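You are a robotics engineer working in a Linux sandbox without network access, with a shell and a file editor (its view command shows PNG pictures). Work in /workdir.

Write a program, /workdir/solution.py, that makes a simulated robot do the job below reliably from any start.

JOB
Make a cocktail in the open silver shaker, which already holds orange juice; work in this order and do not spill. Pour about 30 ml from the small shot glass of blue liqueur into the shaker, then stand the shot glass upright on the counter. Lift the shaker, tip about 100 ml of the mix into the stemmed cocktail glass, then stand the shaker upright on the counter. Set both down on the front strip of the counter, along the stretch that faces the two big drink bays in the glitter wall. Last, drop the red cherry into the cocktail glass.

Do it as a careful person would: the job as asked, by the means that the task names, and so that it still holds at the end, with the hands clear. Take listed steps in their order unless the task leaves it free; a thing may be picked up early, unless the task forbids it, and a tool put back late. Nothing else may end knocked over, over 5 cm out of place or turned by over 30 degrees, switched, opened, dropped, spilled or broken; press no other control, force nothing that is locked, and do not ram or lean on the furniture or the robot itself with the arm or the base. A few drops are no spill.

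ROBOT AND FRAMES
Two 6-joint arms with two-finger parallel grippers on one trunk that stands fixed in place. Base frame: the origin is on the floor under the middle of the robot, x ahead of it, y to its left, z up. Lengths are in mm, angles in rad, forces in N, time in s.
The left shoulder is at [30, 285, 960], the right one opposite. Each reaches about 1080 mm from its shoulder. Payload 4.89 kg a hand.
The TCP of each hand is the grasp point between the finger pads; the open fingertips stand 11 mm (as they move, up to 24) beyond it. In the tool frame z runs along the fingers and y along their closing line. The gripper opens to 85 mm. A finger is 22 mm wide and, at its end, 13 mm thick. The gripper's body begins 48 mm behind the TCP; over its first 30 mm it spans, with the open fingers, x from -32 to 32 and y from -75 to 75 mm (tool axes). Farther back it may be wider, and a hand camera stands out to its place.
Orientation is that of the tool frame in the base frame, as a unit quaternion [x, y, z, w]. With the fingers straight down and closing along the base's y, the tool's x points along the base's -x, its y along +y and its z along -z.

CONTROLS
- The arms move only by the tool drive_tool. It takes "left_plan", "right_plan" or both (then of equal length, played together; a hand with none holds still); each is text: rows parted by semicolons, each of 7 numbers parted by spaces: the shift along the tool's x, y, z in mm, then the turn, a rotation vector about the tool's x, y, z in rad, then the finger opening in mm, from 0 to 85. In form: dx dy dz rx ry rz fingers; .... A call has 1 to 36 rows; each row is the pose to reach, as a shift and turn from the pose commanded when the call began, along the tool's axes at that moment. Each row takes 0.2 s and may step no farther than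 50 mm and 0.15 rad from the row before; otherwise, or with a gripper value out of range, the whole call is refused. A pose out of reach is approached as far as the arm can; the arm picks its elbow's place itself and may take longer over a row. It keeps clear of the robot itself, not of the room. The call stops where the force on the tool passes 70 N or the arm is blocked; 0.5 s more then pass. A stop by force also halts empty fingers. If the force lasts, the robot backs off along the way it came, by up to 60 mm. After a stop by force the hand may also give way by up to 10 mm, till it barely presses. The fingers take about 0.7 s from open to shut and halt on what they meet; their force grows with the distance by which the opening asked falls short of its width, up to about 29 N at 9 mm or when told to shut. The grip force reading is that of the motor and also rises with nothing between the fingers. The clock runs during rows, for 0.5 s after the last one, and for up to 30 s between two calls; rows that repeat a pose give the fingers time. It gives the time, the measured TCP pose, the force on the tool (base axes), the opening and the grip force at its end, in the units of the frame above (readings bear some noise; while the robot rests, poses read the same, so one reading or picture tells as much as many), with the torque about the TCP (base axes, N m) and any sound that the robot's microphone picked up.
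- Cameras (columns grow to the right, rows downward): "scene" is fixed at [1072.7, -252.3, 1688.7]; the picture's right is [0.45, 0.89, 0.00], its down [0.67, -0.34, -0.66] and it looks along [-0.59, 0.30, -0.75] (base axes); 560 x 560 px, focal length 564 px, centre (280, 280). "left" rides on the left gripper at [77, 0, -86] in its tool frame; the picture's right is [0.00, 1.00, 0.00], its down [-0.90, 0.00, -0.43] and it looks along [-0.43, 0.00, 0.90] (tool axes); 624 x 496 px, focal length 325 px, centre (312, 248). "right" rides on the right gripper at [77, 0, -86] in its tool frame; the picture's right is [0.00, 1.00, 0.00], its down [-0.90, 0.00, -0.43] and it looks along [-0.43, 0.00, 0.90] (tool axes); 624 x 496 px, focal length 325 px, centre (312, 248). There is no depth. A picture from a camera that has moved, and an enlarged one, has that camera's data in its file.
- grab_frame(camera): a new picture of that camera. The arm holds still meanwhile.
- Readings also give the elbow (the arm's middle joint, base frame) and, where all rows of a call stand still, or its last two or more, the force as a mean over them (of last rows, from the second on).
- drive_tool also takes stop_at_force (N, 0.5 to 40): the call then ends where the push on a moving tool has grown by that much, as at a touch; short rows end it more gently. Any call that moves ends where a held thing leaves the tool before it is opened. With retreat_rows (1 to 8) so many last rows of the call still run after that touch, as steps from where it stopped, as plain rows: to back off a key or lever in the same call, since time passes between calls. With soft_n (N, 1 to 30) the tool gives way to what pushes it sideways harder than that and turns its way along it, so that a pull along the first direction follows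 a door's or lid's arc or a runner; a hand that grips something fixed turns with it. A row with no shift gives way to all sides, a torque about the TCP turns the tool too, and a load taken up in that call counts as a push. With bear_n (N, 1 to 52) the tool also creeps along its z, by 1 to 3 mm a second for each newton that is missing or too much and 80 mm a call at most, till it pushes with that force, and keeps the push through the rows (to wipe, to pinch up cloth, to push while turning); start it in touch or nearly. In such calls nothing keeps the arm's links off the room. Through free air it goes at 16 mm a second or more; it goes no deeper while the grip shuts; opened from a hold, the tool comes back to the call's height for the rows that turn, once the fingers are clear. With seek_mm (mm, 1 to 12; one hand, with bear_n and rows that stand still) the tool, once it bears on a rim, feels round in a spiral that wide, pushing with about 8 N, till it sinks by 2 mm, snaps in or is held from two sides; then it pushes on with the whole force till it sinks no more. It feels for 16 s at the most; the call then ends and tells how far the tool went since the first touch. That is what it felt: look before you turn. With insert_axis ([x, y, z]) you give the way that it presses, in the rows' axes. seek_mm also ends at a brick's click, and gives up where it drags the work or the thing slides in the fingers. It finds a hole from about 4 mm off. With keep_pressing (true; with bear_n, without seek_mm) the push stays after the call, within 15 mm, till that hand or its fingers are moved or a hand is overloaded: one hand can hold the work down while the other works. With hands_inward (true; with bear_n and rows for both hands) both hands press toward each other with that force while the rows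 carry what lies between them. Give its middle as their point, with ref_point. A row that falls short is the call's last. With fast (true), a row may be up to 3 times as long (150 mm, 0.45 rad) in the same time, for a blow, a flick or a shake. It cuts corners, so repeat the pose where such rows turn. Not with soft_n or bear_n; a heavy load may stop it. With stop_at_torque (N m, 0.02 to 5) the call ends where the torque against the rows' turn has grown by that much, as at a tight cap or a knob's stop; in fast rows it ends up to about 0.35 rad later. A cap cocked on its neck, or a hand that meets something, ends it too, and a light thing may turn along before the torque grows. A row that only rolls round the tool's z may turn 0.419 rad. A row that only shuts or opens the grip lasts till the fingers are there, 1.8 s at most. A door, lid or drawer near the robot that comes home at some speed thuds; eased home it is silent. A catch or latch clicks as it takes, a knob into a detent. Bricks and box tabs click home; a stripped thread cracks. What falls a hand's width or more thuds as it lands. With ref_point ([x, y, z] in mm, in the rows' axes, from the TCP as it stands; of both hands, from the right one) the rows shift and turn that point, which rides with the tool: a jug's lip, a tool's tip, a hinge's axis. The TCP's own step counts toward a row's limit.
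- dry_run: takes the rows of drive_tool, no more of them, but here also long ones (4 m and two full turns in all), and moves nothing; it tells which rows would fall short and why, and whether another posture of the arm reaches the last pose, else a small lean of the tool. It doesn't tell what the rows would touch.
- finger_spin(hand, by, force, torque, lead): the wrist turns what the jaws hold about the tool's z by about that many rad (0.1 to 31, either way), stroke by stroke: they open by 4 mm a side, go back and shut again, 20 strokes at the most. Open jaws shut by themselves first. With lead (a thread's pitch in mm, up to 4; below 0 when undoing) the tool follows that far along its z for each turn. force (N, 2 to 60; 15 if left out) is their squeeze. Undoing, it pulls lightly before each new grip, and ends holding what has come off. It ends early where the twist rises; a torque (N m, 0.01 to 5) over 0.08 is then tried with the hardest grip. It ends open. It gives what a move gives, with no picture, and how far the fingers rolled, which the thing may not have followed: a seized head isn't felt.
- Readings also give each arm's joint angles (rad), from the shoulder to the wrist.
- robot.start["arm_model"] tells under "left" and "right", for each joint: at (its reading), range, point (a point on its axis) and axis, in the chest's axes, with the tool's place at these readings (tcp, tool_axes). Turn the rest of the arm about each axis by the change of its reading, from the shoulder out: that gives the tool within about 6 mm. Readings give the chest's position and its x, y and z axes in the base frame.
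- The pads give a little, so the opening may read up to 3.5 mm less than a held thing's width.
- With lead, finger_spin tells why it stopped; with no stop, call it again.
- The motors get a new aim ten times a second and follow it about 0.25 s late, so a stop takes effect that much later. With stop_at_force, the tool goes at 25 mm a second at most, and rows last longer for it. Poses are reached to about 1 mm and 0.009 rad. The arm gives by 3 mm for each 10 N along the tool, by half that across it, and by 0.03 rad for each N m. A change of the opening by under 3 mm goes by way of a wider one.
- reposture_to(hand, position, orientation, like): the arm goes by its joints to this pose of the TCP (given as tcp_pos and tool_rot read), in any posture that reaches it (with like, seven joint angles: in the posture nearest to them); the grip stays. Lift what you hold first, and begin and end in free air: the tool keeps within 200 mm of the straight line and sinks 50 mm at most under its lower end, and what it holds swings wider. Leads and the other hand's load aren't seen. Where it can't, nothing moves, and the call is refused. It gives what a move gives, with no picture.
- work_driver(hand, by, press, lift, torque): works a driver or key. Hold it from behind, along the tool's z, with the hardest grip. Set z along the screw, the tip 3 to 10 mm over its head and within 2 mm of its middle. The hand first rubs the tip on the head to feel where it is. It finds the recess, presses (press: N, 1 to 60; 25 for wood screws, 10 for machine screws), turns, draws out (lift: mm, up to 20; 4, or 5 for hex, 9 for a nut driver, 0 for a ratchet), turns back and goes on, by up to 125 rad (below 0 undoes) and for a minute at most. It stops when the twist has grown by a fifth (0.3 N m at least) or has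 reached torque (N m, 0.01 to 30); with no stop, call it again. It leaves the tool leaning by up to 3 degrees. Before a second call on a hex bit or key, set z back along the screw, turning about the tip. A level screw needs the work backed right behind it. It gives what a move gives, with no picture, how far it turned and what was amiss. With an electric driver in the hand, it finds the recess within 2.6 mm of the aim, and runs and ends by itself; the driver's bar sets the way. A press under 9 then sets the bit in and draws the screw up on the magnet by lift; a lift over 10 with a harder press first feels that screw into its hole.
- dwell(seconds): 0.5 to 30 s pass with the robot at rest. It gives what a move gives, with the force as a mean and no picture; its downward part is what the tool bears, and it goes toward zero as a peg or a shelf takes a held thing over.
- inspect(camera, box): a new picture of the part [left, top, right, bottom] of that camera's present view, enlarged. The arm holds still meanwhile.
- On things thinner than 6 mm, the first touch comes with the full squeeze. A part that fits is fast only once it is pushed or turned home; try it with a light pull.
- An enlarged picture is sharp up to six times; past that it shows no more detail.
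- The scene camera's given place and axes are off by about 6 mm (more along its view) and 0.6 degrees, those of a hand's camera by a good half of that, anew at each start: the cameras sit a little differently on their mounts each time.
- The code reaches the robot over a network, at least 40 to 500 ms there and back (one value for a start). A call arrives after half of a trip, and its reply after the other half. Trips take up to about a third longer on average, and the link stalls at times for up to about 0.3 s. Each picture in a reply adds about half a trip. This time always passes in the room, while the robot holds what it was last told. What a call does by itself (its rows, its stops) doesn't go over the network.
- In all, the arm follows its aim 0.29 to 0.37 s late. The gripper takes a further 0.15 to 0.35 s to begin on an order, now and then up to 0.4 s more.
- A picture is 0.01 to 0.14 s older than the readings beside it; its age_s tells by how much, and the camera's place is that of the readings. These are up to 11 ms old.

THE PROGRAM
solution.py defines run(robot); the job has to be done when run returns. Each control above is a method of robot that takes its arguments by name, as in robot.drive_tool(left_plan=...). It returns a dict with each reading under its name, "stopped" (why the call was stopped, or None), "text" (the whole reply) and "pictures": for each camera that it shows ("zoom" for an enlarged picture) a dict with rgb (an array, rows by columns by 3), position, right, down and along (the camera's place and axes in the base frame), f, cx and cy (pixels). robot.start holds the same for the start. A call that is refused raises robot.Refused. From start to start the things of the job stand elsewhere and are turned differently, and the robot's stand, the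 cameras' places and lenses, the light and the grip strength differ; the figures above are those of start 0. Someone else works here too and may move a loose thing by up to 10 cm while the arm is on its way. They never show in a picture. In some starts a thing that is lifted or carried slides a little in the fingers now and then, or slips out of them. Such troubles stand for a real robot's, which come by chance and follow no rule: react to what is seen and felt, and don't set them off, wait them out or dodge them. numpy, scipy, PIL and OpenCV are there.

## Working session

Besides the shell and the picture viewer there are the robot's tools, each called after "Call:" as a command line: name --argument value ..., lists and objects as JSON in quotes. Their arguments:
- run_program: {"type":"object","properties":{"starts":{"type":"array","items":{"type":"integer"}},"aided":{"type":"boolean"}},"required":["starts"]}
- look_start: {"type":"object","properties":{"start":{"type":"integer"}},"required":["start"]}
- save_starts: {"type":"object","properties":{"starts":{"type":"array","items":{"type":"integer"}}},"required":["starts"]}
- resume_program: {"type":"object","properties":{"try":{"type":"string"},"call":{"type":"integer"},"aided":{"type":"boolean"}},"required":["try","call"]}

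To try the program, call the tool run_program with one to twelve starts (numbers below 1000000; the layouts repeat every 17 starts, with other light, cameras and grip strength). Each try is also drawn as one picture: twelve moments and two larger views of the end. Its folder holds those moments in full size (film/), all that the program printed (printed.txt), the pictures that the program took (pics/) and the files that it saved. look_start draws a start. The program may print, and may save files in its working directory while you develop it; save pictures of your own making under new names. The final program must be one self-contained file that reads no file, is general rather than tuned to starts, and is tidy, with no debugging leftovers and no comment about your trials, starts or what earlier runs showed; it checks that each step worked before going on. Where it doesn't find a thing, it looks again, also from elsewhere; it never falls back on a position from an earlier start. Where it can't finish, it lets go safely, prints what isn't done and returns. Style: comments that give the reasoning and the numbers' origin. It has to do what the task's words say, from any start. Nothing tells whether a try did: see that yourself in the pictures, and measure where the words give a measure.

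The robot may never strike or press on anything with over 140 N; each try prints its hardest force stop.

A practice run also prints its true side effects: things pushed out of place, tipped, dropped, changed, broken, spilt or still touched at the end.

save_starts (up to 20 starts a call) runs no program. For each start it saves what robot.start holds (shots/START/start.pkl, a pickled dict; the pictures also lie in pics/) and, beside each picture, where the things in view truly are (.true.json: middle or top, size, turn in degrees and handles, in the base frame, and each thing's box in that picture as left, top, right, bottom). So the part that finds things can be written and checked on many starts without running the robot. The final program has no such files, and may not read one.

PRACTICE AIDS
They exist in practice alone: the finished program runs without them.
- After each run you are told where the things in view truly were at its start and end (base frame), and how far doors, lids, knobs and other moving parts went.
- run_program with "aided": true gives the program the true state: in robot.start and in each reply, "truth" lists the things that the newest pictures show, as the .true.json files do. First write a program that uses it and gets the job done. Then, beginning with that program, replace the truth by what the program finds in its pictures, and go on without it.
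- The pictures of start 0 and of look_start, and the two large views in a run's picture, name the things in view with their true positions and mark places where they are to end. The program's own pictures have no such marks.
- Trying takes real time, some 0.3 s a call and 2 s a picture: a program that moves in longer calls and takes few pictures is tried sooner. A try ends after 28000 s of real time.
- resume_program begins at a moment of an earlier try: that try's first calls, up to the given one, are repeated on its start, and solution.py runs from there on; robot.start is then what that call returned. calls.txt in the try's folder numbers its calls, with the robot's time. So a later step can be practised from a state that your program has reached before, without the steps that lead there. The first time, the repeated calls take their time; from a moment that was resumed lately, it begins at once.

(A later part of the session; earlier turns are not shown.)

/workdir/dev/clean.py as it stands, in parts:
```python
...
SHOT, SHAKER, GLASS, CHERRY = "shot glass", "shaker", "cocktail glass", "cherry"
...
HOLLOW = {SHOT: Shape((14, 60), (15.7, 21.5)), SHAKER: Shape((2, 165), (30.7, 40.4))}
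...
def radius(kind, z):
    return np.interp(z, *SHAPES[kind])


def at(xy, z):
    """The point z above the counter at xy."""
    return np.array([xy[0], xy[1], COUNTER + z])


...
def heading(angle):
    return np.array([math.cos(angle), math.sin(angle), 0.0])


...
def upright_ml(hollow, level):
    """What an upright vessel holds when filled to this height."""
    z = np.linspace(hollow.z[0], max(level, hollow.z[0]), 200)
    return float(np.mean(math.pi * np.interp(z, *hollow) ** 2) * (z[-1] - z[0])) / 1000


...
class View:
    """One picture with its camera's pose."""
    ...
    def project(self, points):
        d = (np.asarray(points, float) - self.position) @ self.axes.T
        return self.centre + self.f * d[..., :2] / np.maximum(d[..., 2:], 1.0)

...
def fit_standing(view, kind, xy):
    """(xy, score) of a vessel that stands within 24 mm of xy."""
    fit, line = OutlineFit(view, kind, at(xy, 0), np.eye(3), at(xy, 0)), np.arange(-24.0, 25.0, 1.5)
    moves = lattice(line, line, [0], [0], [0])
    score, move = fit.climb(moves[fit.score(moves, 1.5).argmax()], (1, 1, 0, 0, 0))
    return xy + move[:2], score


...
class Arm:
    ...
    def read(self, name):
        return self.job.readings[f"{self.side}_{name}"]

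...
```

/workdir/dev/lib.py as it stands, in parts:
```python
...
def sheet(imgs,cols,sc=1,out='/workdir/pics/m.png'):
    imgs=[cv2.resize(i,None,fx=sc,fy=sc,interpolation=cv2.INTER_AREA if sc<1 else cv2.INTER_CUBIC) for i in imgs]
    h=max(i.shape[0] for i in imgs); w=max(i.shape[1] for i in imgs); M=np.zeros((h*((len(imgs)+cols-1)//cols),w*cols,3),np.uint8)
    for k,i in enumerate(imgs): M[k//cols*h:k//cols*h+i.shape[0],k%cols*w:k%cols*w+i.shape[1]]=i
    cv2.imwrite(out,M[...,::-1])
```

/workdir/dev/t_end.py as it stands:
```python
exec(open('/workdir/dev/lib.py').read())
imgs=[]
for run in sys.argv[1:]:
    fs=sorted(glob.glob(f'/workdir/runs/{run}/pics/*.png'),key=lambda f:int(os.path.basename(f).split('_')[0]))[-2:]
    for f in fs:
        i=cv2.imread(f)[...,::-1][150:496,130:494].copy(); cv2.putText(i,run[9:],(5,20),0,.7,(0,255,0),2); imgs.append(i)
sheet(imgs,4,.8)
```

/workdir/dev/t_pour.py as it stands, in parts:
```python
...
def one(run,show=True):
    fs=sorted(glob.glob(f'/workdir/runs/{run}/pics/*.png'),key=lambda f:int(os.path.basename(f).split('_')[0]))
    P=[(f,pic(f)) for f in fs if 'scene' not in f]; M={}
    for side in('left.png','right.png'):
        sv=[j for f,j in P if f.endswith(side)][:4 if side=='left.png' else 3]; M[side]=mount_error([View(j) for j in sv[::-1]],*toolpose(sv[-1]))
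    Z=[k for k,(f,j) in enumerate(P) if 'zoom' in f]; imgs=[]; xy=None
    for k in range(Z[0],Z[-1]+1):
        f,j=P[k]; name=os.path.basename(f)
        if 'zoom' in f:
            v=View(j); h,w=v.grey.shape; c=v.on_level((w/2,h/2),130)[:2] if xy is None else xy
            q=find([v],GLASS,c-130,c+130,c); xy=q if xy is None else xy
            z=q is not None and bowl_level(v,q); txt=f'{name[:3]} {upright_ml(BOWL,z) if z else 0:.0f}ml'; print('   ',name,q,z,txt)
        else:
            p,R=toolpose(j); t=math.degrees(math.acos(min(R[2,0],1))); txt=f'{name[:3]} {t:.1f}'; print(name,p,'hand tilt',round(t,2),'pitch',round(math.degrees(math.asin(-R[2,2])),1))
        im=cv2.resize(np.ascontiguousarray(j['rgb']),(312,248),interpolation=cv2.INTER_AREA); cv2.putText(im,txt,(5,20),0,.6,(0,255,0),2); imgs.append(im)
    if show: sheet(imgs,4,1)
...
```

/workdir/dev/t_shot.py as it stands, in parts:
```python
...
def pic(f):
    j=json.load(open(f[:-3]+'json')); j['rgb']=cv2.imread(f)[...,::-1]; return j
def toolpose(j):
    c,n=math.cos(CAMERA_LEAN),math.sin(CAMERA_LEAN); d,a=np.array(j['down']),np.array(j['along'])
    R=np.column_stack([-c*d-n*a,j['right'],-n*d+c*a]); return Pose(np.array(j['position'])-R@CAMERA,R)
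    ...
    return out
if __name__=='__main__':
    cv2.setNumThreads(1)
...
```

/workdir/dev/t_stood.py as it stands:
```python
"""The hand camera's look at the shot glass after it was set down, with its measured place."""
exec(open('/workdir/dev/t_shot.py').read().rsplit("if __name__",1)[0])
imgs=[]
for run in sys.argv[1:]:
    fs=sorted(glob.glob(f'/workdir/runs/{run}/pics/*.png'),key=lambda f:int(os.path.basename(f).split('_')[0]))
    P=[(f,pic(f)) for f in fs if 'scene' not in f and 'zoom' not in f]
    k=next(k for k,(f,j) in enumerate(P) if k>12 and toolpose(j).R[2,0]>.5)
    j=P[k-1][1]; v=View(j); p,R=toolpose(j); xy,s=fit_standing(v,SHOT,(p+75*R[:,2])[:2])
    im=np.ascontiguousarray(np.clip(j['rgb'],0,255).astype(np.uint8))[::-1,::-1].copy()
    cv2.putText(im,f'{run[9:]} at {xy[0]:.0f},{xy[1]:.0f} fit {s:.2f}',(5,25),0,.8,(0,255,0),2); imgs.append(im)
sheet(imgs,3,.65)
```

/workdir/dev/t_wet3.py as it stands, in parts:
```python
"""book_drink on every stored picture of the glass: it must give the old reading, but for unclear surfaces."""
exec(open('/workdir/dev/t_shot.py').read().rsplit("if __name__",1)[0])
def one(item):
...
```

Call:
run_program --starts '[5100,5101,5102,5103,5104,5105,5106,5107,5108,5109,5110,5115]'

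```text
start 5100: the program ran to its end; ended at 234 s after 107 calls; force stops 0; side effects: none; picture: runs/027_start5100/film.png
truly, at the start (base frame, mm): shot glass middle [620.0, 270.0, 850.0], turned -95.0 degrees; cocktail shaker middle [631.0, 150.0, 903.0], turned 101.0 degrees; bar counter front top [780.0, 300.0, 820.0], turned -90.0 degrees; cocktail glass middle [717.0, -71.0, 890.0], turned 85.0 degrees; cocktail cherry middle [745.0, -190.0, 829.0], turned 44.0 degrees
truly, at the end (base frame, mm): shot glass middle [695.0, 374.0, 850.0], turned -91.0 degrees; cocktail shaker middle [774.0, 200.0, 903.0], turned 86.0 degrees; cocktail glass middle [717.0, -71.0, 890.0], turned 85.0 degrees; cocktail cherry middle [711.0, -76.0, 922.0], turned 29.0 degrees; soda button middle [715.0, -490.0, 861.0], slid to -0.0 (shut 0.0, open 4.0)
truly, parts that move: soda button slides from 0 (shut) to 4 (open) mm: -0 at the start, -0 to -0 on the way, -0 at the end; cola button slides from 0 (shut) to 4 (open) mm: -0 at the start, -0 to -0 on the way, -0 at the end; top tool unit drawer slides from 0 (shut) to 475 (open) mm: 0 at the start, 0 to 0 on the way, 0 at the end; second tool unit drawer slides from 0 (shut) to 475 (open) mm: 0 at the start, 0 to 0 on the way, 0 at the end
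Poured 31 ml of liqueur and 103 ml of the mix.

start 5101: the program ran to its end; ended at 252 s after 120 calls; force stops 0; side effects: none; picture: runs/027_start5101/film.png
truly, at the start (base frame, mm): shot glass middle [663.0, 138.0, 850.0], turned 85.0 degrees; cocktail shaker middle [748.0, 130.0, 903.0], turned -173.0 degrees; bar counter front top [780.0, 300.0, 820.0], turned -90.0 degrees; cocktail glass middle [668.0, -259.0, 890.0], turned -45.0 degrees; cocktail cherry middle [634.0, -125.0, 829.0], turned -2.0 degrees
truly, at the end (base frame, mm): cocktail shaker middle [809.0, 25.0, 903.0], turned 160.0 degrees; cocktail glass middle [668.0, -259.0, 890.0], turned -45.0 degrees; cocktail cherry middle [665.0, -254.0, 923.0], turned -19.0 degrees; soda button middle [715.0, -490.0, 861.0], slid to -0.0 (shut 0.0, open 4.0)
truly, parts that move: soda button slides from 0 (shut) to 4 (open) mm: -0 at the start, -0 to -0 on the way, -0 at the end; cola button slides from 0 (shut) to 4 (open) mm: -0 at the start, -0 to -0 on the way, -0 at the end; top tool unit drawer slides from 0 (shut) to 475 (open) mm: 0 at the start, 0 to 0 on the way, 0 at the end; second tool unit drawer slides from 0 (shut) to 475 (open) mm: 0 at the start, 0 to 0 on the way, 0 at the end; mixer main switch turns from 0 (shut) to 90 (open) degrees: 90 at the start, 90 to 90 on the way, 90 at the end
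Poured 30 ml of liqueur and 95 ml of the mix.

start 5102: the program ran to its end; ended at 236 s after 104 calls; force stops 0; side effects: none; picture: runs/027_start5102/film.png
truly, at the start (base frame, mm): shot glass middle [724.0, 185.0, 850.0], turned 174.0 degrees; cocktail shaker middle [567.0, 3.0, 903.0], turned 103.0 degrees; bar counter front top [730.0, 300.0, 820.0], turned -90.0 degrees; cocktail glass middle [706.0, -120.0, 890.0], turned -1.0 degrees; cocktail cherry middle [547.0, -195.0, 829.0], turned -82.0 degrees
truly, at the end (base frame, mm): shot glass middle [638.0, 226.0, 850.0], turned 170.0 degrees; cocktail shaker middle [638.0, 100.0, 903.0], turned 114.0 degrees; bar counter front top [730.0, 300.0, 820.0], turned -90.0 degrees; cocktail glass middle [706.0, -120.0, 890.0], turned -1.0 degrees; soda button middle [665.0, -490.0, 861.0], slid to -0.0 (shut 0.0, open 4.0); cola button middle [665.0, -549.0, 861.0], slid to -0.0 (shut 0.0, open 4.0); bar spoon middle [805.0, 360.0, 824.0], turned -88.0 degrees; mixer main switch middle [660.0, -622.0, 866.0], turned to 90.0 degrees (shut 0.0, open 90.0)
truly, parts that move: soda button slides from 0 (shut) to 4 (open) mm: -0 at the start, -0 to -0 on the way, -0 at the end; cola button slides from 0 (shut) to 4 (open) mm: -0 at the start, -0 to -0 on the way, -0 at the end; top tool unit drawer slides from 0 (shut) to 475 (open) mm: 0 at the start, 0 to 0 on the way, 0 at the end; second tool unit drawer slides from 0 (shut) to 475 (open) mm: 0 at the start, 0 to 0 on the way, 0 at the end; mixer main switch turns from 0 (shut) to 90 (open) degrees: 90 at the start, 90 to 90 on the way, 90 at the end; left stock cupboard door turns from 0 (shut) to 108 (open) degrees: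 0 at the start, 0 to 0 on the way, 0 at the end
Poured 32 ml of liqueur and 100 ml of the mix.

start 5103: the program ran to its end; ended at 264 s after 104 calls; force stops 0; side effects: none; picture: runs/027_start5103/film.png
truly, at the start (base frame, mm): shot glass middle [628.0, 301.0, 850.0], turned 71.0 degrees; cocktail shaker middle [902.0, 147.0, 903.0], turned 92.0 degrees; bar counter front top [780.0, 300.0, 820.0], turned -90.0 degrees; cocktail glass middle [698.0, -219.0, 890.0], turned -84.0 degrees; cocktail cherry middle [834.0, -210.0, 829.0], turned 137.0 degrees
truly, at the end (base frame, mm): shot glass middle [752.0, 325.0, 850.0], turned -12.0 degrees; cocktail shaker middle [752.0, 25.0, 903.0], turned 66.0 degrees; bar counter front top [780.0, 300.0, 820.0], turned -90.0 degrees; cocktail glass middle [698.0, -219.0, 890.0], turned -84.0 degrees; cocktail cherry middle [700.0, -207.0, 923.0], turned 105.0 degrees; soda button middle [715.0, -490.0, 861.0], slid to -0.0 (shut 0.0, open 4.0)
truly, parts that move: soda button slides from 0 (shut) to 4 (open) mm: -0 at the start, -0 to -0 on the way, -0 at the end; cola button slides from 0 (shut) to 4 (open) mm: -0 at the start, -0 to -0 on the way, -0 at the end; top tool unit drawer slides from 0 (shut) to 475 (open) mm: 0 at the start, 0 to 0 on the way, 0 at the end; second tool unit drawer slides from 0 (shut) to 475 (open) mm: 0 at the start, 0 to 0 on the way, 0 at the end; mixer main switch turns from 0 (shut) to 90 (open) degrees: 90 at the start, 90 to 90 on the way, 90 at the end
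Poured 31 ml of liqueur and 98 ml of the mix.

start 5104: the program ran to its end; ended at 286 s after 120 calls; force stops 0; side effects: none; picture: runs/027_start5104/film.png
truly, at the start (base frame, mm): shot glass middle [792.0, 314.0, 850.0], turned 24.0 degrees; cocktail shaker middle [645.0, 182.0, 903.0], turned 156.0 degrees; bar counter front top [780.0, 350.0, 820.0], turned -90.0 degrees; cocktail glass middle [617.0, -43.0, 890.0], turned 87.0 degrees; cocktail cherry middle [620.0, -217.0, 829.0], turned -89.0 degrees
truly, at the end (base frame, mm): shot glass middle [772.0, 375.0, 850.0], turned 31.0 degrees; cocktail shaker middle [750.0, 248.0, 903.0], turned 157.0 degrees; bar counter front top [780.0, 350.0, 820.0], turned -90.0 degrees; cocktail glass middle [617.0, -43.0, 890.0], turned 87.0 degrees; soda button middle [715.0, -440.0, 861.0], slid to -0.0 (shut 0.0, open 4.0); cola button middle [715.0, -499.0, 861.0], slid to -0.0 (shut 0.0, open 4.0)
truly, parts that move: soda button slides from 0 (shut) to 4 (open) mm: -0 at the start, -0 to -0 on the way, -0 at the end; cola button slides from 0 (shut) to 4 (open) mm: -0 at the start, -0 to -0 on the way, -0 at the end; mixer main switch turns from 0 (shut) to 90 (open) degrees: 90 at the start, 90 to 90 on the way, 90 at the end; top tool unit drawer slides from 0 (shut) to 475 (open) mm: 0 at the start, 0 to 0 on the way, 0 at the end; second tool unit drawer slides from 0 (shut) to 475 (open) mm: 0 at the start, 0 to 0 on the way, 0 at the end; left stock cupboard door turns from 0 (shut) to 108 (open) degrees: 0 at the start, 0 to 0 on the way, 0 at the end
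Setback: the shot glass slid in the fingers.
Poured 30 ml of liqueur and 102 ml of the mix.

start 5105: the program ran to its end; ended at 248 s after 105 calls; force stops 0; side effects: none; picture: runs/027_start5105/film.png
truly, at the start (base frame, mm): shot glass middle [640.0, 118.0, 850.0], turned -176.0 degrees; cocktail shaker middle [712.0, -18.0, 903.0], turned 75.0 degrees; bar counter front top [780.0, 250.0, 820.0], turned -90.0 degrees; cocktail glass middle [641.0, -367.0, 890.0], turned 51.0 degrees; cocktail cherry middle [771.0, -285.0, 829.0], turned -31.0 degrees
truly, at the end (base frame, mm): shot glass middle [717.0, 227.0, 850.0], turned -105.0 degrees; cocktail shaker middle [675.0, -74.0, 903.0], turned 53.0 degrees; cocktail glass middle [641.0, -367.0, 890.0], turned 51.0 degrees
truly, parts that move: soda button slides from 0 (shut) to 4 (open) mm: -0 at the start, -0 to -0 on the way, -0 at the end; top tool unit drawer slides from 0 (shut) to 475 (open) mm: 0 at the start, 0 to 0 on the way, 0 at the end; second tool unit drawer slides from 0 (shut) to 475 (open) mm: 0 at the start, 0 to 0 on the way, 0 at the end; cola button slides from 0 (shut) to 4 (open) mm: -0 at the start, -0 to -0 on the way, -0 at the end; mixer main switch turns from 0 (shut) to 90 (open) degrees: 90 at the start, 90 to 90 on the way, 90 at the end; left stock cupboard door turns from 0 (shut) to 108 (open) degrees: 0 at the start, 0 to 0 on the way, 0 at the end
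Poured 31 ml of liqueur and 102 ml of the mix.

start 5106: the program ran to its end; ended at 253 s after 107 calls; force stops 0; side effects: none; picture: runs/027_start5106/film.png
truly, at the start (base frame, mm): shot glass middle [748.0, 269.0, 850.0], turned -143.0 degrees; cocktail shaker middle [632.0, 91.0, 903.0], turned 37.0 degrees; bar counter front top [780.0, 300.0, 820.0], turned -90.0 degrees; cocktail glass middle [717.0, -143.0, 890.0], turned -14.0 degrees; cocktail cherry middle [785.0, -297.0, 829.0], turned -12.0 degrees
truly, at the end (base frame, mm): shot glass middle [735.0, 301.0, 850.0], turned -145.0 degrees; cocktail shaker middle [776.0, 150.0, 903.0], turned 44.0 degrees; bar counter front top [780.0, 300.0, 820.0], turned -90.0 degrees; cocktail glass middle [717.0, -143.0, 890.0], turned -14.0 degrees; cocktail cherry middle [714.0, -139.0, 922.0], turned 9.0 degrees; soda button middle [715.0, -490.0, 861.0], slid to -0.0 (shut 0.0, open 4.0)
truly, parts that move: soda button slides from 0 (shut) to 4 (open) mm: -0 at the start, -0 to -0 on the way, -0 at the end; cola button slides from 0 (shut) to 4 (open) mm: -0 at the start, -0 to -0 on the way, -0 at the end; top tool unit drawer slides from 0 (shut) to 475 (open) mm: 0 at the start, 0 to 0 on the way, 0 at the end; second tool unit drawer slides from 0 (shut) to 475 (open) mm: 0 at the start, 0 to 0 on the way, 0 at the end; mixer main switch turns from 0 (shut) to 90 (open) degrees: 90 at the start, 90 to 90 on the way, 90 at the end
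Poured 30 ml of liqueur and 109 ml of the mix.

start 5107: the program ran to its end; ended at 246 s after 101 calls; force stops 0; side effects: none; picture: runs/027_start5107/film.png
truly, at the start (base frame, mm): shot glass middle [937.0, 146.0, 850.0], turned 178.0 degrees; cocktail shaker middle [650.0, -7.0, 903.0], turned -139.0 degrees; bar counter front top [780.0, 250.0, 820.0], turned -90.0 degrees; cocktail glass middle [634.0, -213.0, 890.0], turned 85.0 degrees; cocktail cherry middle [839.0, -246.0, 829.0], turned 85.0 degrees
truly, at the end (base frame, mm): shot glass middle [676.0, 227.0, 850.0], turned -121.0 degrees; cocktail shaker middle [793.0, 51.0, 903.0], turned -127.0 degrees; bar counter front top [780.0, 250.0, 820.0], turned -90.0 degrees; cocktail glass middle [634.0, -213.0, 890.0], turned 85.0 degrees; cocktail cherry middle [629.0, -216.0, 922.0], turned 89.0 degrees
truly, parts that move: soda button slides from 0 (shut) to 4 (open) mm: -0 at the start, -0 to -0 on the way, -0 at the end; top tool unit drawer slides from 0 (shut) to 475 (open) mm: 0 at the start, 0 to 0 on the way, 0 at the end; second tool unit drawer slides from 0 (shut) to 475 (open) mm: 0 at the start, 0 to 0 on the way, 0 at the end
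Poured 30 ml of liqueur and 100 ml of the mix.

start 5108: the program ran to its end; ended at 287 s after 131 calls; force stops 0; side effects: none; picture: runs/027_start5108/film.png
truly, at the start (base frame, mm): shot glass middle [709.0, 222.0, 850.0], turned -99.0 degrees; cocktail shaker middle [820.0, 102.0, 903.0], turned 76.0 degrees; bar counter front top [830.0, 350.0, 820.0], turned -90.0 degrees; cocktail glass middle [694.0, -197.0, 890.0], turned 144.0 degrees; cocktail cherry middle [917.0, -262.0, 829.0], turned 92.0 degrees
truly, at the end (base frame, mm): shot glass middle [758.0, 326.0, 850.0], turned -32.0 degrees; cocktail shaker middle [819.0, 0.0, 903.0], turned 42.0 degrees; bar counter front top [830.0, 350.0, 820.0], turned -90.0 degrees; cocktail glass middle [694.0, -197.0, 890.0], turned 144.0 degrees; cocktail cherry middle [683.0, -200.0, 922.0], turned 116.0 degrees
truly, parts that move: soda button slides from 0 (shut) to 4 (open) mm: -0 at the start, -0 to -0 on the way, -0 at the end; cola button slides from 0 (shut) to 4 (open) mm: -0 at the start, -0 to -0 on the way, -0 at the end; top tool unit drawer slides from 0 (shut) to 475 (open) mm: 0 at the start, 0 to 0 on the way, 0 at the end; second tool unit drawer slides from 0 (shut) to 475 (open) mm: 0 at the start, 0 to 0 on the way, 0 at the end; mixer main switch turns from 0 (shut) to 90 (open) degrees: 90 at the start, 90 to 90 on the way, 90 at the end
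Setback: the shaker slid in the fingers.
Setback: the shaker slid in the fingers.
Poured 30 ml of liqueur and 103 ml of the mix.

start 5109: the program ran to its end; ended at 287 s after 113 calls; force stops 0; side effects: none; picture: runs/027_start5109/film.png
truly, at the start (base frame, mm): shot glass middle [618.0, 220.0, 850.0], turned 79.0 degrees; cocktail shaker middle [716.0, 10.0, 903.0], turned 160.0 degrees; bar counter front top [780.0, 250.0, 820.0], turned -90.0 degrees; cocktail glass middle [785.0, -350.0, 890.0], turned 95.0 degrees; cocktail cherry middle [824.0, -85.0, 829.0], turned -56.0 degrees
truly, at the end (base frame, mm): shot glass middle [712.0, 249.0, 850.0], turned 138.0 degrees; cocktail shaker middle [668.0, 96.0, 903.0], turned 168.0 degrees; bar counter front top [780.0, 250.0, 820.0], turned -90.0 degrees; cocktail glass middle [785.0, -350.0, 890.0], turned 95.0 degrees
truly, parts that move: soda button slides from 0 (shut) to 4 (open) mm: -0 at the start, -0 to -0 on the way, -0 at the end; top tool unit drawer slides from 0 (shut) to 475 (open) mm: 0 at the start, 0 to 0 on the way, 0 at the end; second tool unit drawer slides from 0 (shut) to 475 (open) mm: 0 at the start, 0 to 0 on the way, 0 at the end; cola button slides from 0 (shut) to 4 (open) mm: -0 at the start, -0 to -0 on the way, -0 at the end; mixer main switch turns from 0 (shut) to 90 (open) degrees: 90 at the start, 90 to 90 on the way, 90 at the end
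Poured 31 ml of liqueur and 106 ml of the mix.

start 5110: the program ran to its end; ended at 303 s after 113 calls; force stops 0; side effects: none; picture: runs/027_start5110/film.png
truly, at the start (base frame, mm): shot glass middle [805.0, 190.0, 850.0], turned 104.0 degrees; cocktail shaker middle [887.0, 3.0, 903.0], turned -156.0 degrees; bar counter front top [830.0, 300.0, 820.0], turned -90.0 degrees; cocktail glass middle [827.0, -227.0, 890.0], turned -16.0 degrees; cocktail cherry middle [799.0, -365.0, 829.0], turned -96.0 degrees; soda button middle [765.0, -490.0, 861.0], slid to -0.0 (shut 0.0, open 4.0)
truly, at the end (base frame, mm): shot glass middle [818.0, 228.0, 850.0], turned 32.0 degrees; cocktail shaker middle [859.0, 0.0, 903.0], turned -161.0 degrees; bar counter front top [830.0, 300.0, 820.0], turned -90.0 degrees; cocktail glass middle [827.0, -227.0, 890.0], turned -16.0 degrees
truly, parts that move: soda button slides from 0 (shut) to 4 (open) mm: -0 at the start, -0 to -0 on the way, -0 at the end; top tool unit drawer slides from 0 (shut) to 475 (open) mm: 0 at the start, 0 to 0 on the way, 0 at the end; second tool unit drawer slides from 0 (shut) to 475 (open) mm: 0 at the start, 0 to 0 on the way, 0 at the end
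Setback: the cocktail glass holds too little yet.
Poured 32 ml of liqueur and 94 ml of the mix.

start 5115: the program ran to its end; ended at 239 s after 102 calls; force stops 0; side effects: none; picture: runs/027_start5115/film.png
truly, at the start (base frame, mm): shot glass middle [713.0, 245.0, 850.0], turned -96.0 degrees; cocktail shaker middle [749.0, 330.0, 903.0], turned 173.0 degrees; bar counter front top [780.0, 300.0, 820.0], turned -90.0 degrees; cocktail glass middle [632.0, -206.0, 890.0], turned -111.0 degrees; cocktail cherry middle [777.0, -413.0, 829.0], turned -65.0 degrees
truly, at the end (base frame, mm): shot glass middle [754.0, 101.0, 850.0], turned -86.0 degrees; cocktail shaker middle [670.0, 28.0, 903.0], turned 130.0 degrees; bar counter front top [780.0, 300.0, 820.0], turned -90.0 degrees; cocktail glass middle [632.0, -206.0, 890.0], turned -111.0 degrees; cocktail cherry middle [623.0, -197.0, 923.0], turned 36.0 degrees; soda button middle [715.0, -490.0, 861.0], slid to -0.0 (shut 0.0, open 4.0)
truly, parts that move: soda button slides from 0 (shut) to 4 (open) mm: -0 at the start, -0 to -0 on the way, -0 at the end; cola button slides from 0 (shut) to 4 (open) mm: -0 at the start, -0 to -0 on the way, -0 at the end; top tool unit drawer slides from 0 (shut) to 475 (open) mm: 0 at the start, 0 to 0 on the way, 0 at the end; second tool unit drawer slides from 0 (shut) to 475 (open) mm: 0 at the start, 0 to 0 on the way, 0 at the end; third tool unit drawer slides from 0 (shut) to 475 (open) mm: 0 at the start, 0 to 0 on the way, 0 at the end; mixer main switch turns from 0 (shut) to 90 (open) degrees: 90 at the start, 90 to 90 on the way, 90 at the end; left stock cupboard door turns from 0 (shut) to 108 (open) degrees: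 0 at the start, 0 to 0 on the way, 0 at the end
Poured 31 ml of liqueur and 108 ml of the mix.
```

```bash
cd /workdir && OMP_NUM_THREADS=1 python3 dev/t_ml.py '027_*' 2>&1 | tail -3; OMP_NUM_THREADS=1 python3 dev/t_pour.py 027_start5110 | tail -18; python3 dev/t_end.py 027_start5102 027_start5104 027_start5105 027_start5109 027_start5110 && cp pics/m.png pics/cherry.png; OMP_NUM_THREADS=1 python3 dev/t_side.py 027_start5110 027_start5106 027_start5115 027_start5101
```

```text
5100: 32(31) 99(103) | 5101: 32(30) 91(95) | 5102: 32(32) 87(100) | 5103: 32(31) 95(98) | 5104: 30(30) 98(102) | 5105: 31(31) 102(102) | 5106: 29(30) 106(109) | 5107: 41(30) 100(100) | 5108: 31(30) 105(103) | 5109: 31(31) 94(106) | 5110: 31(32) 80(94) | 5115: 32(31) 108(108)
073_left.png [ 863.3 -133.7 1007.7] hand tilt 61.94 pitch -0.0
    074_zoom.png [ 819.4 -229.5] None 074 0ml
077_left.png [ 861.9 -138.1 1004.3] hand tilt 66.81 pitch 0.1
    078_zoom.png [ 819.4 -229.6] None 078 0ml
080_left.png [ 860.9 -141.9 1004.6] hand tilt 71.32 pitch 0.1
    081_zoom.png [ 819.6 -229.6] None 081 0ml
084_left.png [ 859.6 -144.  1006.6] hand tilt 75.95 pitch -0.1
    085_zoom.png [ 818.4 -229.9] 107.5 085 48ml
088_left.png [ 858.8 -146.3 1008.2] hand tilt 78.75 pitch 0.1
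    089_zoom.png [ 818.2 -230. ] 117.0 089 98ml
    093_zoom.png [ 819.3 -229.4] 115.5 093 89ml
    095_zoom.png [ 819.5 -229.7] 115.5 095 89ml
098_left.png [ 863.4 -134.9 1076.6] hand tilt 0.54 pitch -0.1
101_left.png [ 865.7 -130.9 1010.9] hand tilt 55.04 pitch 0.2
    102_zoom.png [ 819.4 -229.6] 115.5 102 89ml
106_left.png [ 858.8 -147.1 1009.1] hand tilt 79.09 pitch 0.2
    107_zoom.png [ 818.3 -229.8] 117.75 107 103ml
    111_zoom.png [ 819.  -229.5] 116.5 111 95ml
```

Call:
run_program --starts '[5111,5112,5113,5114,5116,6130,6135,6125]'

```text
start 5111: the program ran to its end; ended at 244 s after 114 calls; force stops 0; side effects: none; picture: runs/028_start5111/film.png
truly, at the start (base frame, mm): shot glass middle [760.0, 505.0, 850.0], turned -110.0 degrees; cocktail shaker middle [819.0, 67.0, 903.0], turned 176.0 degrees; bar counter front top [830.0, 250.0, 820.0], turned -90.0 degrees; cocktail glass middle [717.0, -66.0, 890.0], turned 131.0 degrees; cocktail cherry middle [850.0, -312.0, 829.0], turned 145.0 degrees
truly, at the end (base frame, mm): shot glass middle [821.0, 299.0, 850.0], turned -68.0 degrees; cocktail shaker middle [802.0, 149.0, 903.0], turned 164.0 degrees; bar counter front top [830.0, 250.0, 820.0], turned -90.0 degrees; cocktail glass middle [717.0, -66.0, 890.0], turned 131.0 degrees
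truly, parts that move: top tool unit drawer slides from 0 (shut) to 475 (open) mm: 0 at the start, 0 to 0 on the way, 0 at the end
Poured 30 ml of liqueur and 108 ml of the mix.

start 5112: the program ran to its end; ended at 243 s after 101 calls; force stops 0; side effects: none; picture: runs/028_start5112/film.png
truly, at the start (base frame, mm): shot glass middle [793.0, 428.0, 850.0], turned 33.0 degrees; cocktail shaker middle [737.0, 94.0, 903.0], turned -132.0 degrees; bar counter front top [830.0, 350.0, 820.0], turned -90.0 degrees; cocktail glass middle [767.0, -95.0, 890.0], turned -113.0 degrees; cocktail cherry middle [781.0, -245.0, 829.0], turned -45.0 degrees
truly, at the end (base frame, mm): shot glass middle [739.0, 325.0, 850.0], turned 67.0 degrees; cocktail shaker middle [781.0, 150.0, 903.0], turned -143.0 degrees; bar counter front top [830.0, 350.0, 820.0], turned -90.0 degrees; cocktail glass middle [767.0, -95.0, 890.0], turned -113.0 degrees; cocktail cherry middle [758.0, -86.0, 923.0], turned -15.0 degrees
truly, parts that move: soda button slides from 0 (shut) to 4 (open) mm: -0 at the start, -0 to -0 on the way, -0 at the end; cola button slides from 0 (shut) to 4 (open) mm: -0 at the start, -0 to -0 on the way, -0 at the end; top tool unit drawer slides from 0 (shut) to 475 (open) mm: 0 at the start, 0 to 0 on the way, 0 at the end; second tool unit drawer slides from 0 (shut) to 475 (open) mm: 0 at the start, 0 to 0 on the way, 0 at the end
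Poured 30 ml of liqueur and 95 ml of the mix.

start 5113: the program ran to its end; ended at 254 s after 98 calls; force stops 0; side effects: none; picture: runs/028_start5113/film.png
truly, at the start (base frame, mm): shot glass middle [693.0, 286.0, 850.0], turned 151.0 degrees; cocktail shaker middle [629.0, 123.0, 903.0], turned 30.0 degrees; bar counter front top [780.0, 350.0, 820.0], turned -90.0 degrees; cocktail glass middle [624.0, -51.0, 890.0], turned -95.0 degrees; cocktail cherry middle [711.0, -81.0, 829.0], turned -44.0 degrees
truly, at the end (base frame, mm): shot glass middle [668.0, 350.0, 850.0], turned 153.0 degrees; cocktail shaker middle [671.0, 174.0, 903.0], turned 17.0 degrees; cocktail glass middle [624.0, -51.0, 890.0], turned -95.0 degrees; cocktail cherry middle [614.0, -53.0, 923.0], turned 158.0 degrees; soda button middle [715.0, -440.0, 861.0], slid to -0.0 (shut 0.0, open 4.0); cola button middle [715.0, -499.0, 861.0], slid to -0.0 (shut 0.0, open 4.0)
truly, parts that move: soda button slides from 0 (shut) to 4 (open) mm: -0 at the start, -0 to -0 on the way, -0 at the end; cola button slides from 0 (shut) to 4 (open) mm: -0 at the start, -0 to -0 on the way, -0 at the end; mixer main switch turns from 0 (shut) to 90 (open) degrees: 90 at the start, 90 to 90 on the way, 90 at the end; top tool unit drawer slides from 0 (shut) to 475 (open) mm: 0 at the start, 0 to 0 on the way, 0 at the end; second tool unit drawer slides from 0 (shut) to 475 (open) mm: 0 at the start, 0 to 0 on the way, 0 at the end
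Poured 29 ml of liqueur and 102 ml of the mix.

start 5114: the program ran to its end; ended at 240 s after 102 calls; force stops 0; side effects: none; picture: runs/028_start5114/film.png
truly, at the start (base frame, mm): shot glass middle [773.0, 295.0, 850.0], turned -13.0 degrees; cocktail shaker middle [830.0, 17.0, 903.0], turned -163.0 degrees; bar counter front top [830.0, 250.0, 820.0], turned -90.0 degrees; cocktail glass middle [760.0, -180.0, 890.0], turned -149.0 degrees; cocktail cherry middle [696.0, -294.0, 829.0], turned -176.0 degrees
truly, at the end (base frame, mm): shot glass middle [719.0, 223.0, 850.0], turned 27.0 degrees; cocktail shaker middle [861.0, 23.0, 903.0], turned 175.0 degrees; bar counter front top [830.0, 250.0, 820.0], turned -90.0 degrees; cocktail glass middle [760.0, -180.0, 890.0], turned -149.0 degrees
truly, parts that move: top tool unit drawer slides from 0 (shut) to 475 (open) mm: 0 at the start, 0 to 0 on the way, 0 at the end; second tool unit drawer slides from 0 (shut) to 475 (open) mm: 0 at the start, 0 to 0 on the way, 0 at the end; left stock cupboard door turns from 0 (shut) to 108 (open) degrees: 0 at the start, 0 to 0 on the way, 0 at the end
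Poured 30 ml of liqueur and 100 ml of the mix.

start 5116: the program ran to its end; ended at 258 s after 111 calls; force stops 0; side effects: none; picture: runs/028_start5116/film.png
truly, at the start (base frame, mm): shot glass middle [792.0, 227.0, 850.0], turned 69.0 degrees; cocktail shaker middle [702.0, -5.0, 903.0], turned 100.0 degrees; bar counter front top [780.0, 350.0, 820.0], turned -90.0 degrees; cocktail glass middle [788.0, -129.0, 890.0], turned -5.0 degrees; cocktail cherry middle [641.0, -361.0, 829.0], turned -73.0 degrees
truly, at the end (base frame, mm): shot glass middle [673.0, 225.0, 850.0], turned 125.0 degrees; cocktail shaker middle [714.0, 100.0, 903.0], turned 109.0 degrees; cocktail glass middle [788.0, -129.0, 890.0], turned -5.0 degrees; soda button middle [715.0, -440.0, 861.0], slid to -0.0 (shut 0.0, open 4.0); cola button middle [715.0, -499.0, 861.0], slid to -0.0 (shut 0.0, open 4.0)
truly, parts that move: soda button slides from 0 (shut) to 4 (open) mm: -0 at the start, -0 to -0 on the way, -0 at the end; cola button slides from 0 (shut) to 4 (open) mm: -0 at the start, -0 to -0 on the way, -0 at the end; mixer main switch turns from 0 (shut) to 90 (open) degrees: 90 at the start, 90 to 90 on the way, 90 at the end; top tool unit drawer slides from 0 (shut) to 475 (open) mm: 0 at the start, 0 to 0 on the way, 0 at the end; second tool unit drawer slides from 0 (shut) to 475 (open) mm: 0 at the start, 0 to 0 on the way, 0 at the end; left stock cupboard door turns from 0 (shut) to 108 (open) degrees: 0 at the start, 0 to 0 on the way, 0 at the end
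Poured 31 ml of liqueur and 98 ml of the mix.

start 6130: the program ran to its end; ended at 245 s after 104 calls; force stops 0; side effects: none; picture: runs/028_start6130/film.png
truly, at the start (base frame, mm): shot glass middle [805.0, 190.0, 850.0], turned 104.0 degrees; cocktail shaker middle [887.0, 3.0, 903.0], turned -156.0 degrees; bar counter front top [830.0, 300.0, 820.0], turned -90.0 degrees; cocktail glass middle [827.0, -227.0, 890.0], turned -16.0 degrees; cocktail cherry middle [799.0, -365.0, 829.0], turned -96.0 degrees
truly, at the end (base frame, mm): shot glass middle [740.0, 175.0, 850.0], turned 153.0 degrees; cocktail shaker middle [859.0, -1.0, 903.0], turned -160.0 degrees; bar counter front top [830.0, 300.0, 820.0], turned -90.0 degrees; cocktail glass middle [827.0, -227.0, 890.0], turned -16.0 degrees
truly, parts that move: soda button slides from 0 (shut) to 4 (open) mm: -0 at the start, -0 to -0 on the way, -0 at the end; top tool unit drawer slides from 0 (shut) to 475 (open) mm: 0 at the start, 0 to 0 on the way, 0 at the end; second tool unit drawer slides from 0 (shut) to 475 (open) mm: 0 at the start, 0 to 0 on the way, 0 at the end; third tool unit drawer slides from 0 (shut) to 475 (open) mm: 0 at the start, 0 to 0 on the way, 0 at the end
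Poured 33 ml of liqueur and 98 ml of the mix.

start 6135: the program ran to its end; ended at 236 s after 109 calls; force stops 0; side effects: none; picture: runs/028_start6135/film.png
truly, at the start (base frame, mm): shot glass middle [713.0, 245.0, 850.0], turned -96.0 degrees; cocktail shaker middle [749.0, 330.0, 903.0], turned 173.0 degrees; bar counter front top [780.0, 300.0, 820.0], turned -90.0 degrees; cocktail glass middle [632.0, -206.0, 890.0], turned -111.0 degrees; cocktail cherry middle [777.0, -413.0, 829.0], turned -65.0 degrees
truly, at the end (base frame, mm): shot glass middle [748.0, 99.0, 850.0], turned -89.0 degrees; cocktail shaker middle [668.0, 24.0, 903.0], turned 131.0 degrees; bar counter front top [780.0, 300.0, 820.0], turned -90.0 degrees; cocktail glass middle [632.0, -206.0, 890.0], turned -111.0 degrees; cocktail cherry middle [640.0, -216.0, 923.0], turned -76.0 degrees; soda button middle [715.0, -490.0, 861.0], slid to -0.0 (shut 0.0, open 4.0)
truly, parts that move: soda button slides from 0 (shut) to 4 (open) mm: -0 at the start, -0 to -0 on the way, -0 at the end; cola button slides from 0 (shut) to 4 (open) mm: -0 at the start, -0 to -0 on the way, -0 at the end; top tool unit drawer slides from 0 (shut) to 475 (open) mm: 0 at the start, 0 to 0 on the way, 0 at the end; second tool unit drawer slides from 0 (shut) to 475 (open) mm: 0 at the start, 0 to 0 on the way, 0 at the end; mixer main switch turns from 0 (shut) to 90 (open) degrees: 90 at the start, 90 to 90 on the way, 90 at the end; left stock cupboard door turns from 0 (shut) to 108 (open) degrees: 0 at the start, 0 to 0 on the way, 0 at the end
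Poured 30 ml of liqueur and 102 ml of the mix.

start 6125: the program ran to its end; ended at 281 s after 101 calls; force stops 0; side effects: none; picture: runs/028_start6125/film.png
truly, at the start (base frame, mm): shot glass middle [640.0, 118.0, 850.0], turned -176.0 degrees; cocktail shaker middle [712.0, -18.0, 903.0], turned 75.0 degrees; bar counter front top [780.0, 250.0, 820.0], turned -90.0 degrees; cocktail glass middle [641.0, -367.0, 890.0], turned 51.0 degrees; cocktail cherry middle [771.0, -285.0, 829.0], turned -31.0 degrees
truly, at the end (base frame, mm): cocktail shaker middle [672.0, -74.0, 903.0], turned 56.0 degrees; cocktail glass middle [641.0, -367.0, 890.0], turned 51.0 degrees
truly, parts that move: soda button slides from 0 (shut) to 4 (open) mm: -0 at the start, -0 to -0 on the way, -0 at the end; top tool unit drawer slides from 0 (shut) to 475 (open) mm: 0 at the start, 0 to 0 on the way, 0 at the end; second tool unit drawer slides from 0 (shut) to 475 (open) mm: 0 at the start, 0 to 0 on the way, 0 at the end; cola button slides from 0 (shut) to 4 (open) mm: -0 at the start, -0 to -0 on the way, -0 at the end; mixer main switch turns from 0 (shut) to 90 (open) degrees: 90 at the start, 90 to 90 on the way, 90 at the end; left stock cupboard door turns from 0 (shut) to 108 (open) degrees: 0 at the start, 0 to 0 on the way, 0 at the end
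Poured 31 ml of liqueur and 100 ml of the mix.
```

```bash
cd /workdir && cp pics/m.png pics/side27.png && OMP_NUM_THREADS=1 python3 dev/t_ml.py '028_*' 2>&1 | tail -3; python3 dev/t_end.py 027_start5102 027_start5104 027_start5105 027_start5109 027_start5110 028_start5111 028_start5114 028_start5116 028_start6130 028_start6125 && python3 -c "
import cv2; im=cv2.imread('/workdir/pics/m.png'); cv2.imwrite('/workdir/pics/cherry.png',cv2.resize(im,None,fx=.85,fy=.85,interpolation=cv2.INTER_AREA))"; OMP_NUM_THREADS=1 python3 dev/t_stood.py 027_start5101 027_start5107 028_start6125 && cp pics/m.png pics/stood.png; cmp solution.py runs/028_start6125/solution.py && cmp solution.py dev/clean.py && echo same; grep -n -i "open(\|pickle\|truth\|debug\|trial\|start [0-9]\|run [0-9]" solution.py; awk 'length>120' solution.py | wc -l
```

```text
5111: 31(30) 100(108) | 5112: 30(30) 92(95) | 5113: 16(29) 97(102) | 5114: 30(30) 96(100) | 5116: 31(31) 88(98) | 6125: 32(31) 98(100) | 6130: 34(33) 81(98) | 6135: 30(30) 102(102)
same
0
```

```bash
cd /workdir && python3 - <<'EOF'
exec(open('/workdir/dev/t_shot.py').read().rsplit("if __name__",1)[0])
imgs=[]
for run in ('028_start5113','027_start5107','027_start5101','028_start6125','028_start6130','028_start5114'):
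    fs=sorted(glob.glob(f'/workdir/runs/{run}/pics/*.png'),key=lambda f:int(os.path.basename(f).split('_')[0]))
    P=[(f,pic(f)) for f in fs if 'scene' not in f and 'zoom' not in f]
    k=next(k for k,(f,j) in enumerate(P) if k>12 and toolpose(j).R[2,0]>.5)
    j=P[k-1][1]; v=View(j); p,R=toolpose(j); xy,s=fit_standing(v,SHOT,(p+75*R[:,2])[:2])
    S=6; im=cv2.resize(np.ascontiguousarray(j['rgb']),None,fx=S,fy=S,interpolation=cv2.INTER_CUBIC)
    to=math.atan2(*(v.position[:2]-xy)[::-1]); zs=np.arange(14,60,.1); ml=[upright_ml(HOLLOW[SHOT],z) for z in zs]
    for m,col in((5,(255,0,0)),(10,(0,255,0)),(15,(255,255,0))):
        z=np.interp(m,ml,zs)
        for a in np.radians(np.arange(-80,81,16)):
            u=v.project(at(xy,z)+(radius(SHOT,z)-2)*heading(to+a))*S; cv2.circle(im,tuple(int(t) for t in u),3,col,-1)
    u=(v.project(at(xy,30))*S).astype(int); im=im[u[1]-450:u[1]+450,u[0]-400:u[0]+400][::-1,::-1].copy()
    cv2.putText(im,f'{run[9:]} at {xy[0]:.0f},{xy[1]:.0f}',(10,50),0,1.6,(0,255,0),3); imgs.append(im)
sheet(imgs,3,.5,'/workdir/pics/left.png')
EOF
ls -la pics/left.png
```

```text
-rw-r--r-- 1 agent agent 1196899 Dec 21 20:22 pics/left.png
```

View /workdir/pics/cherry.png

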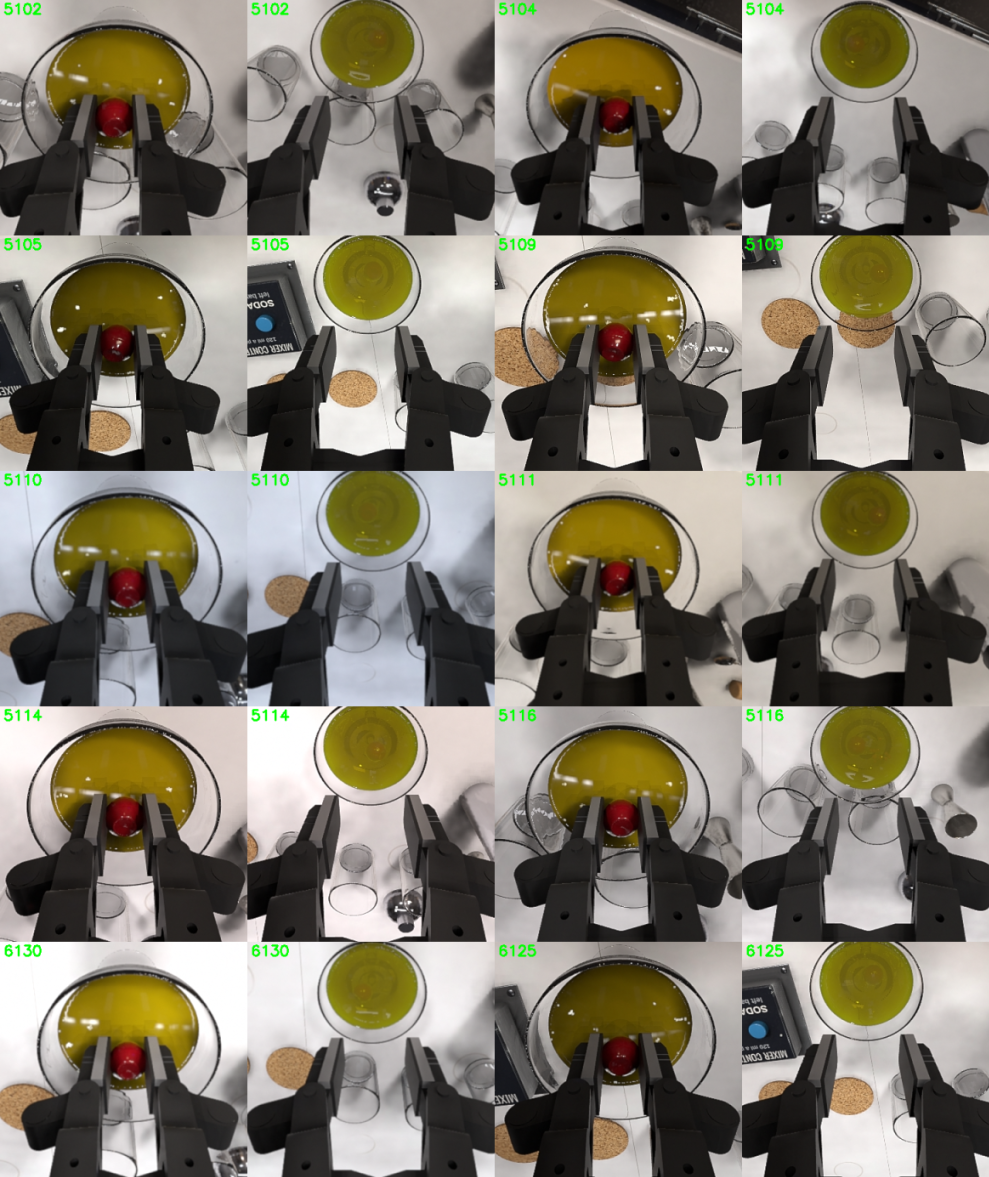

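View /workdir/pics/side27.png

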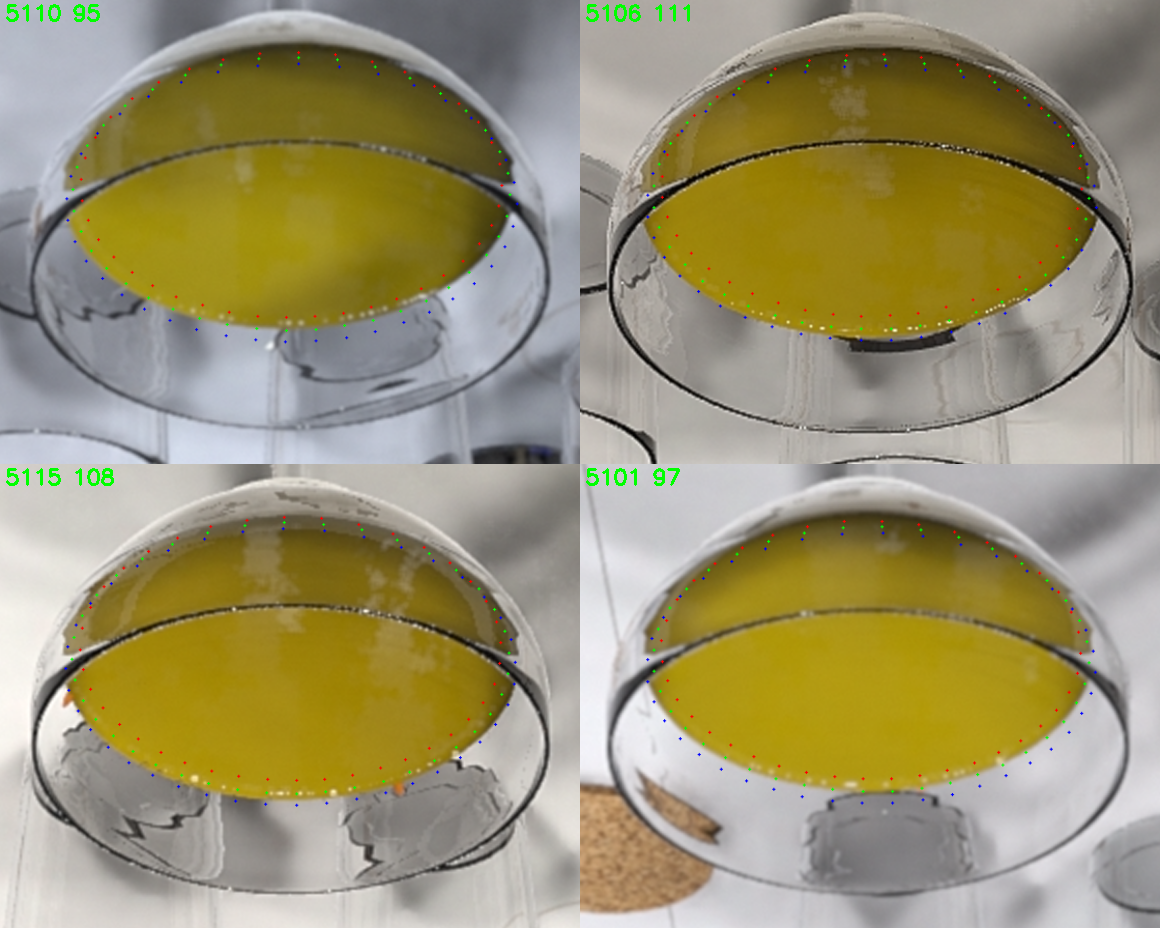

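View /workdir/pics/left.png

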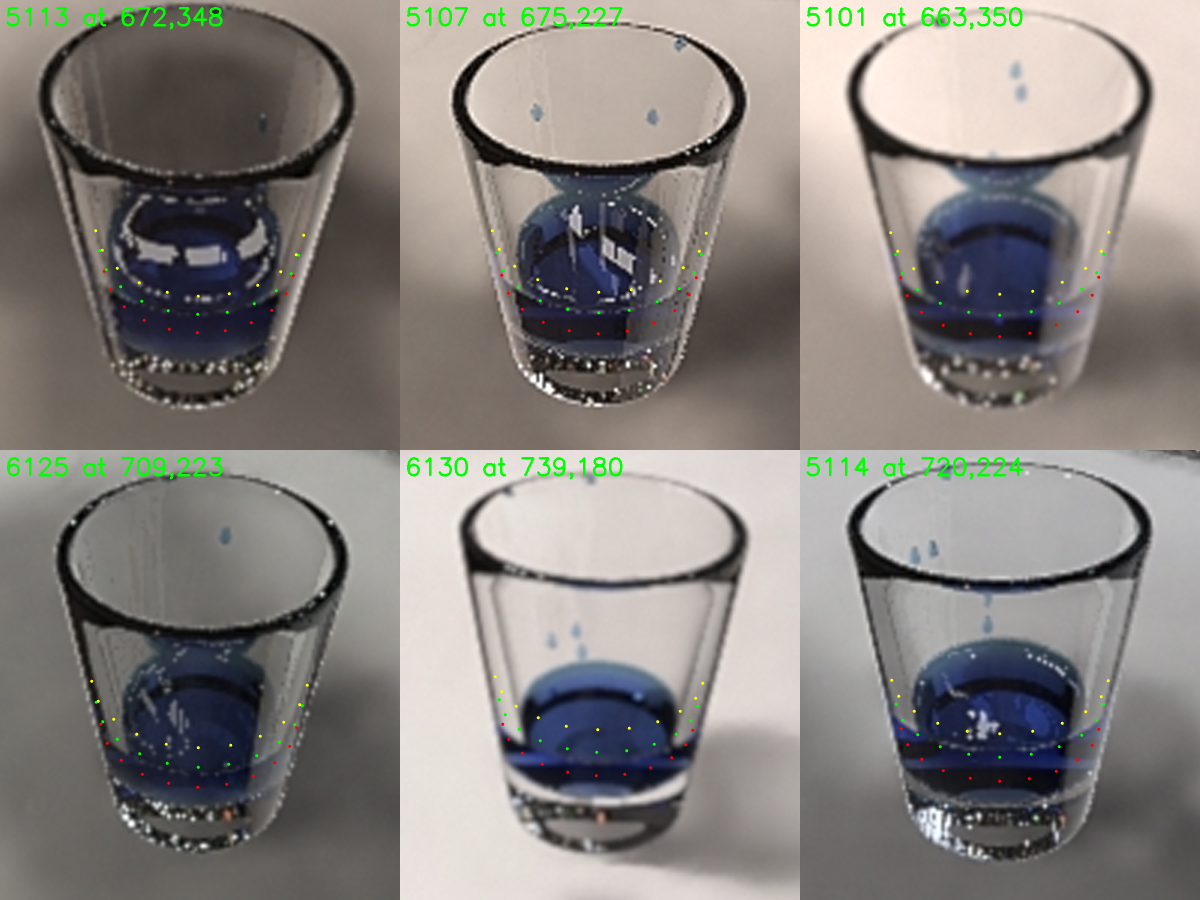

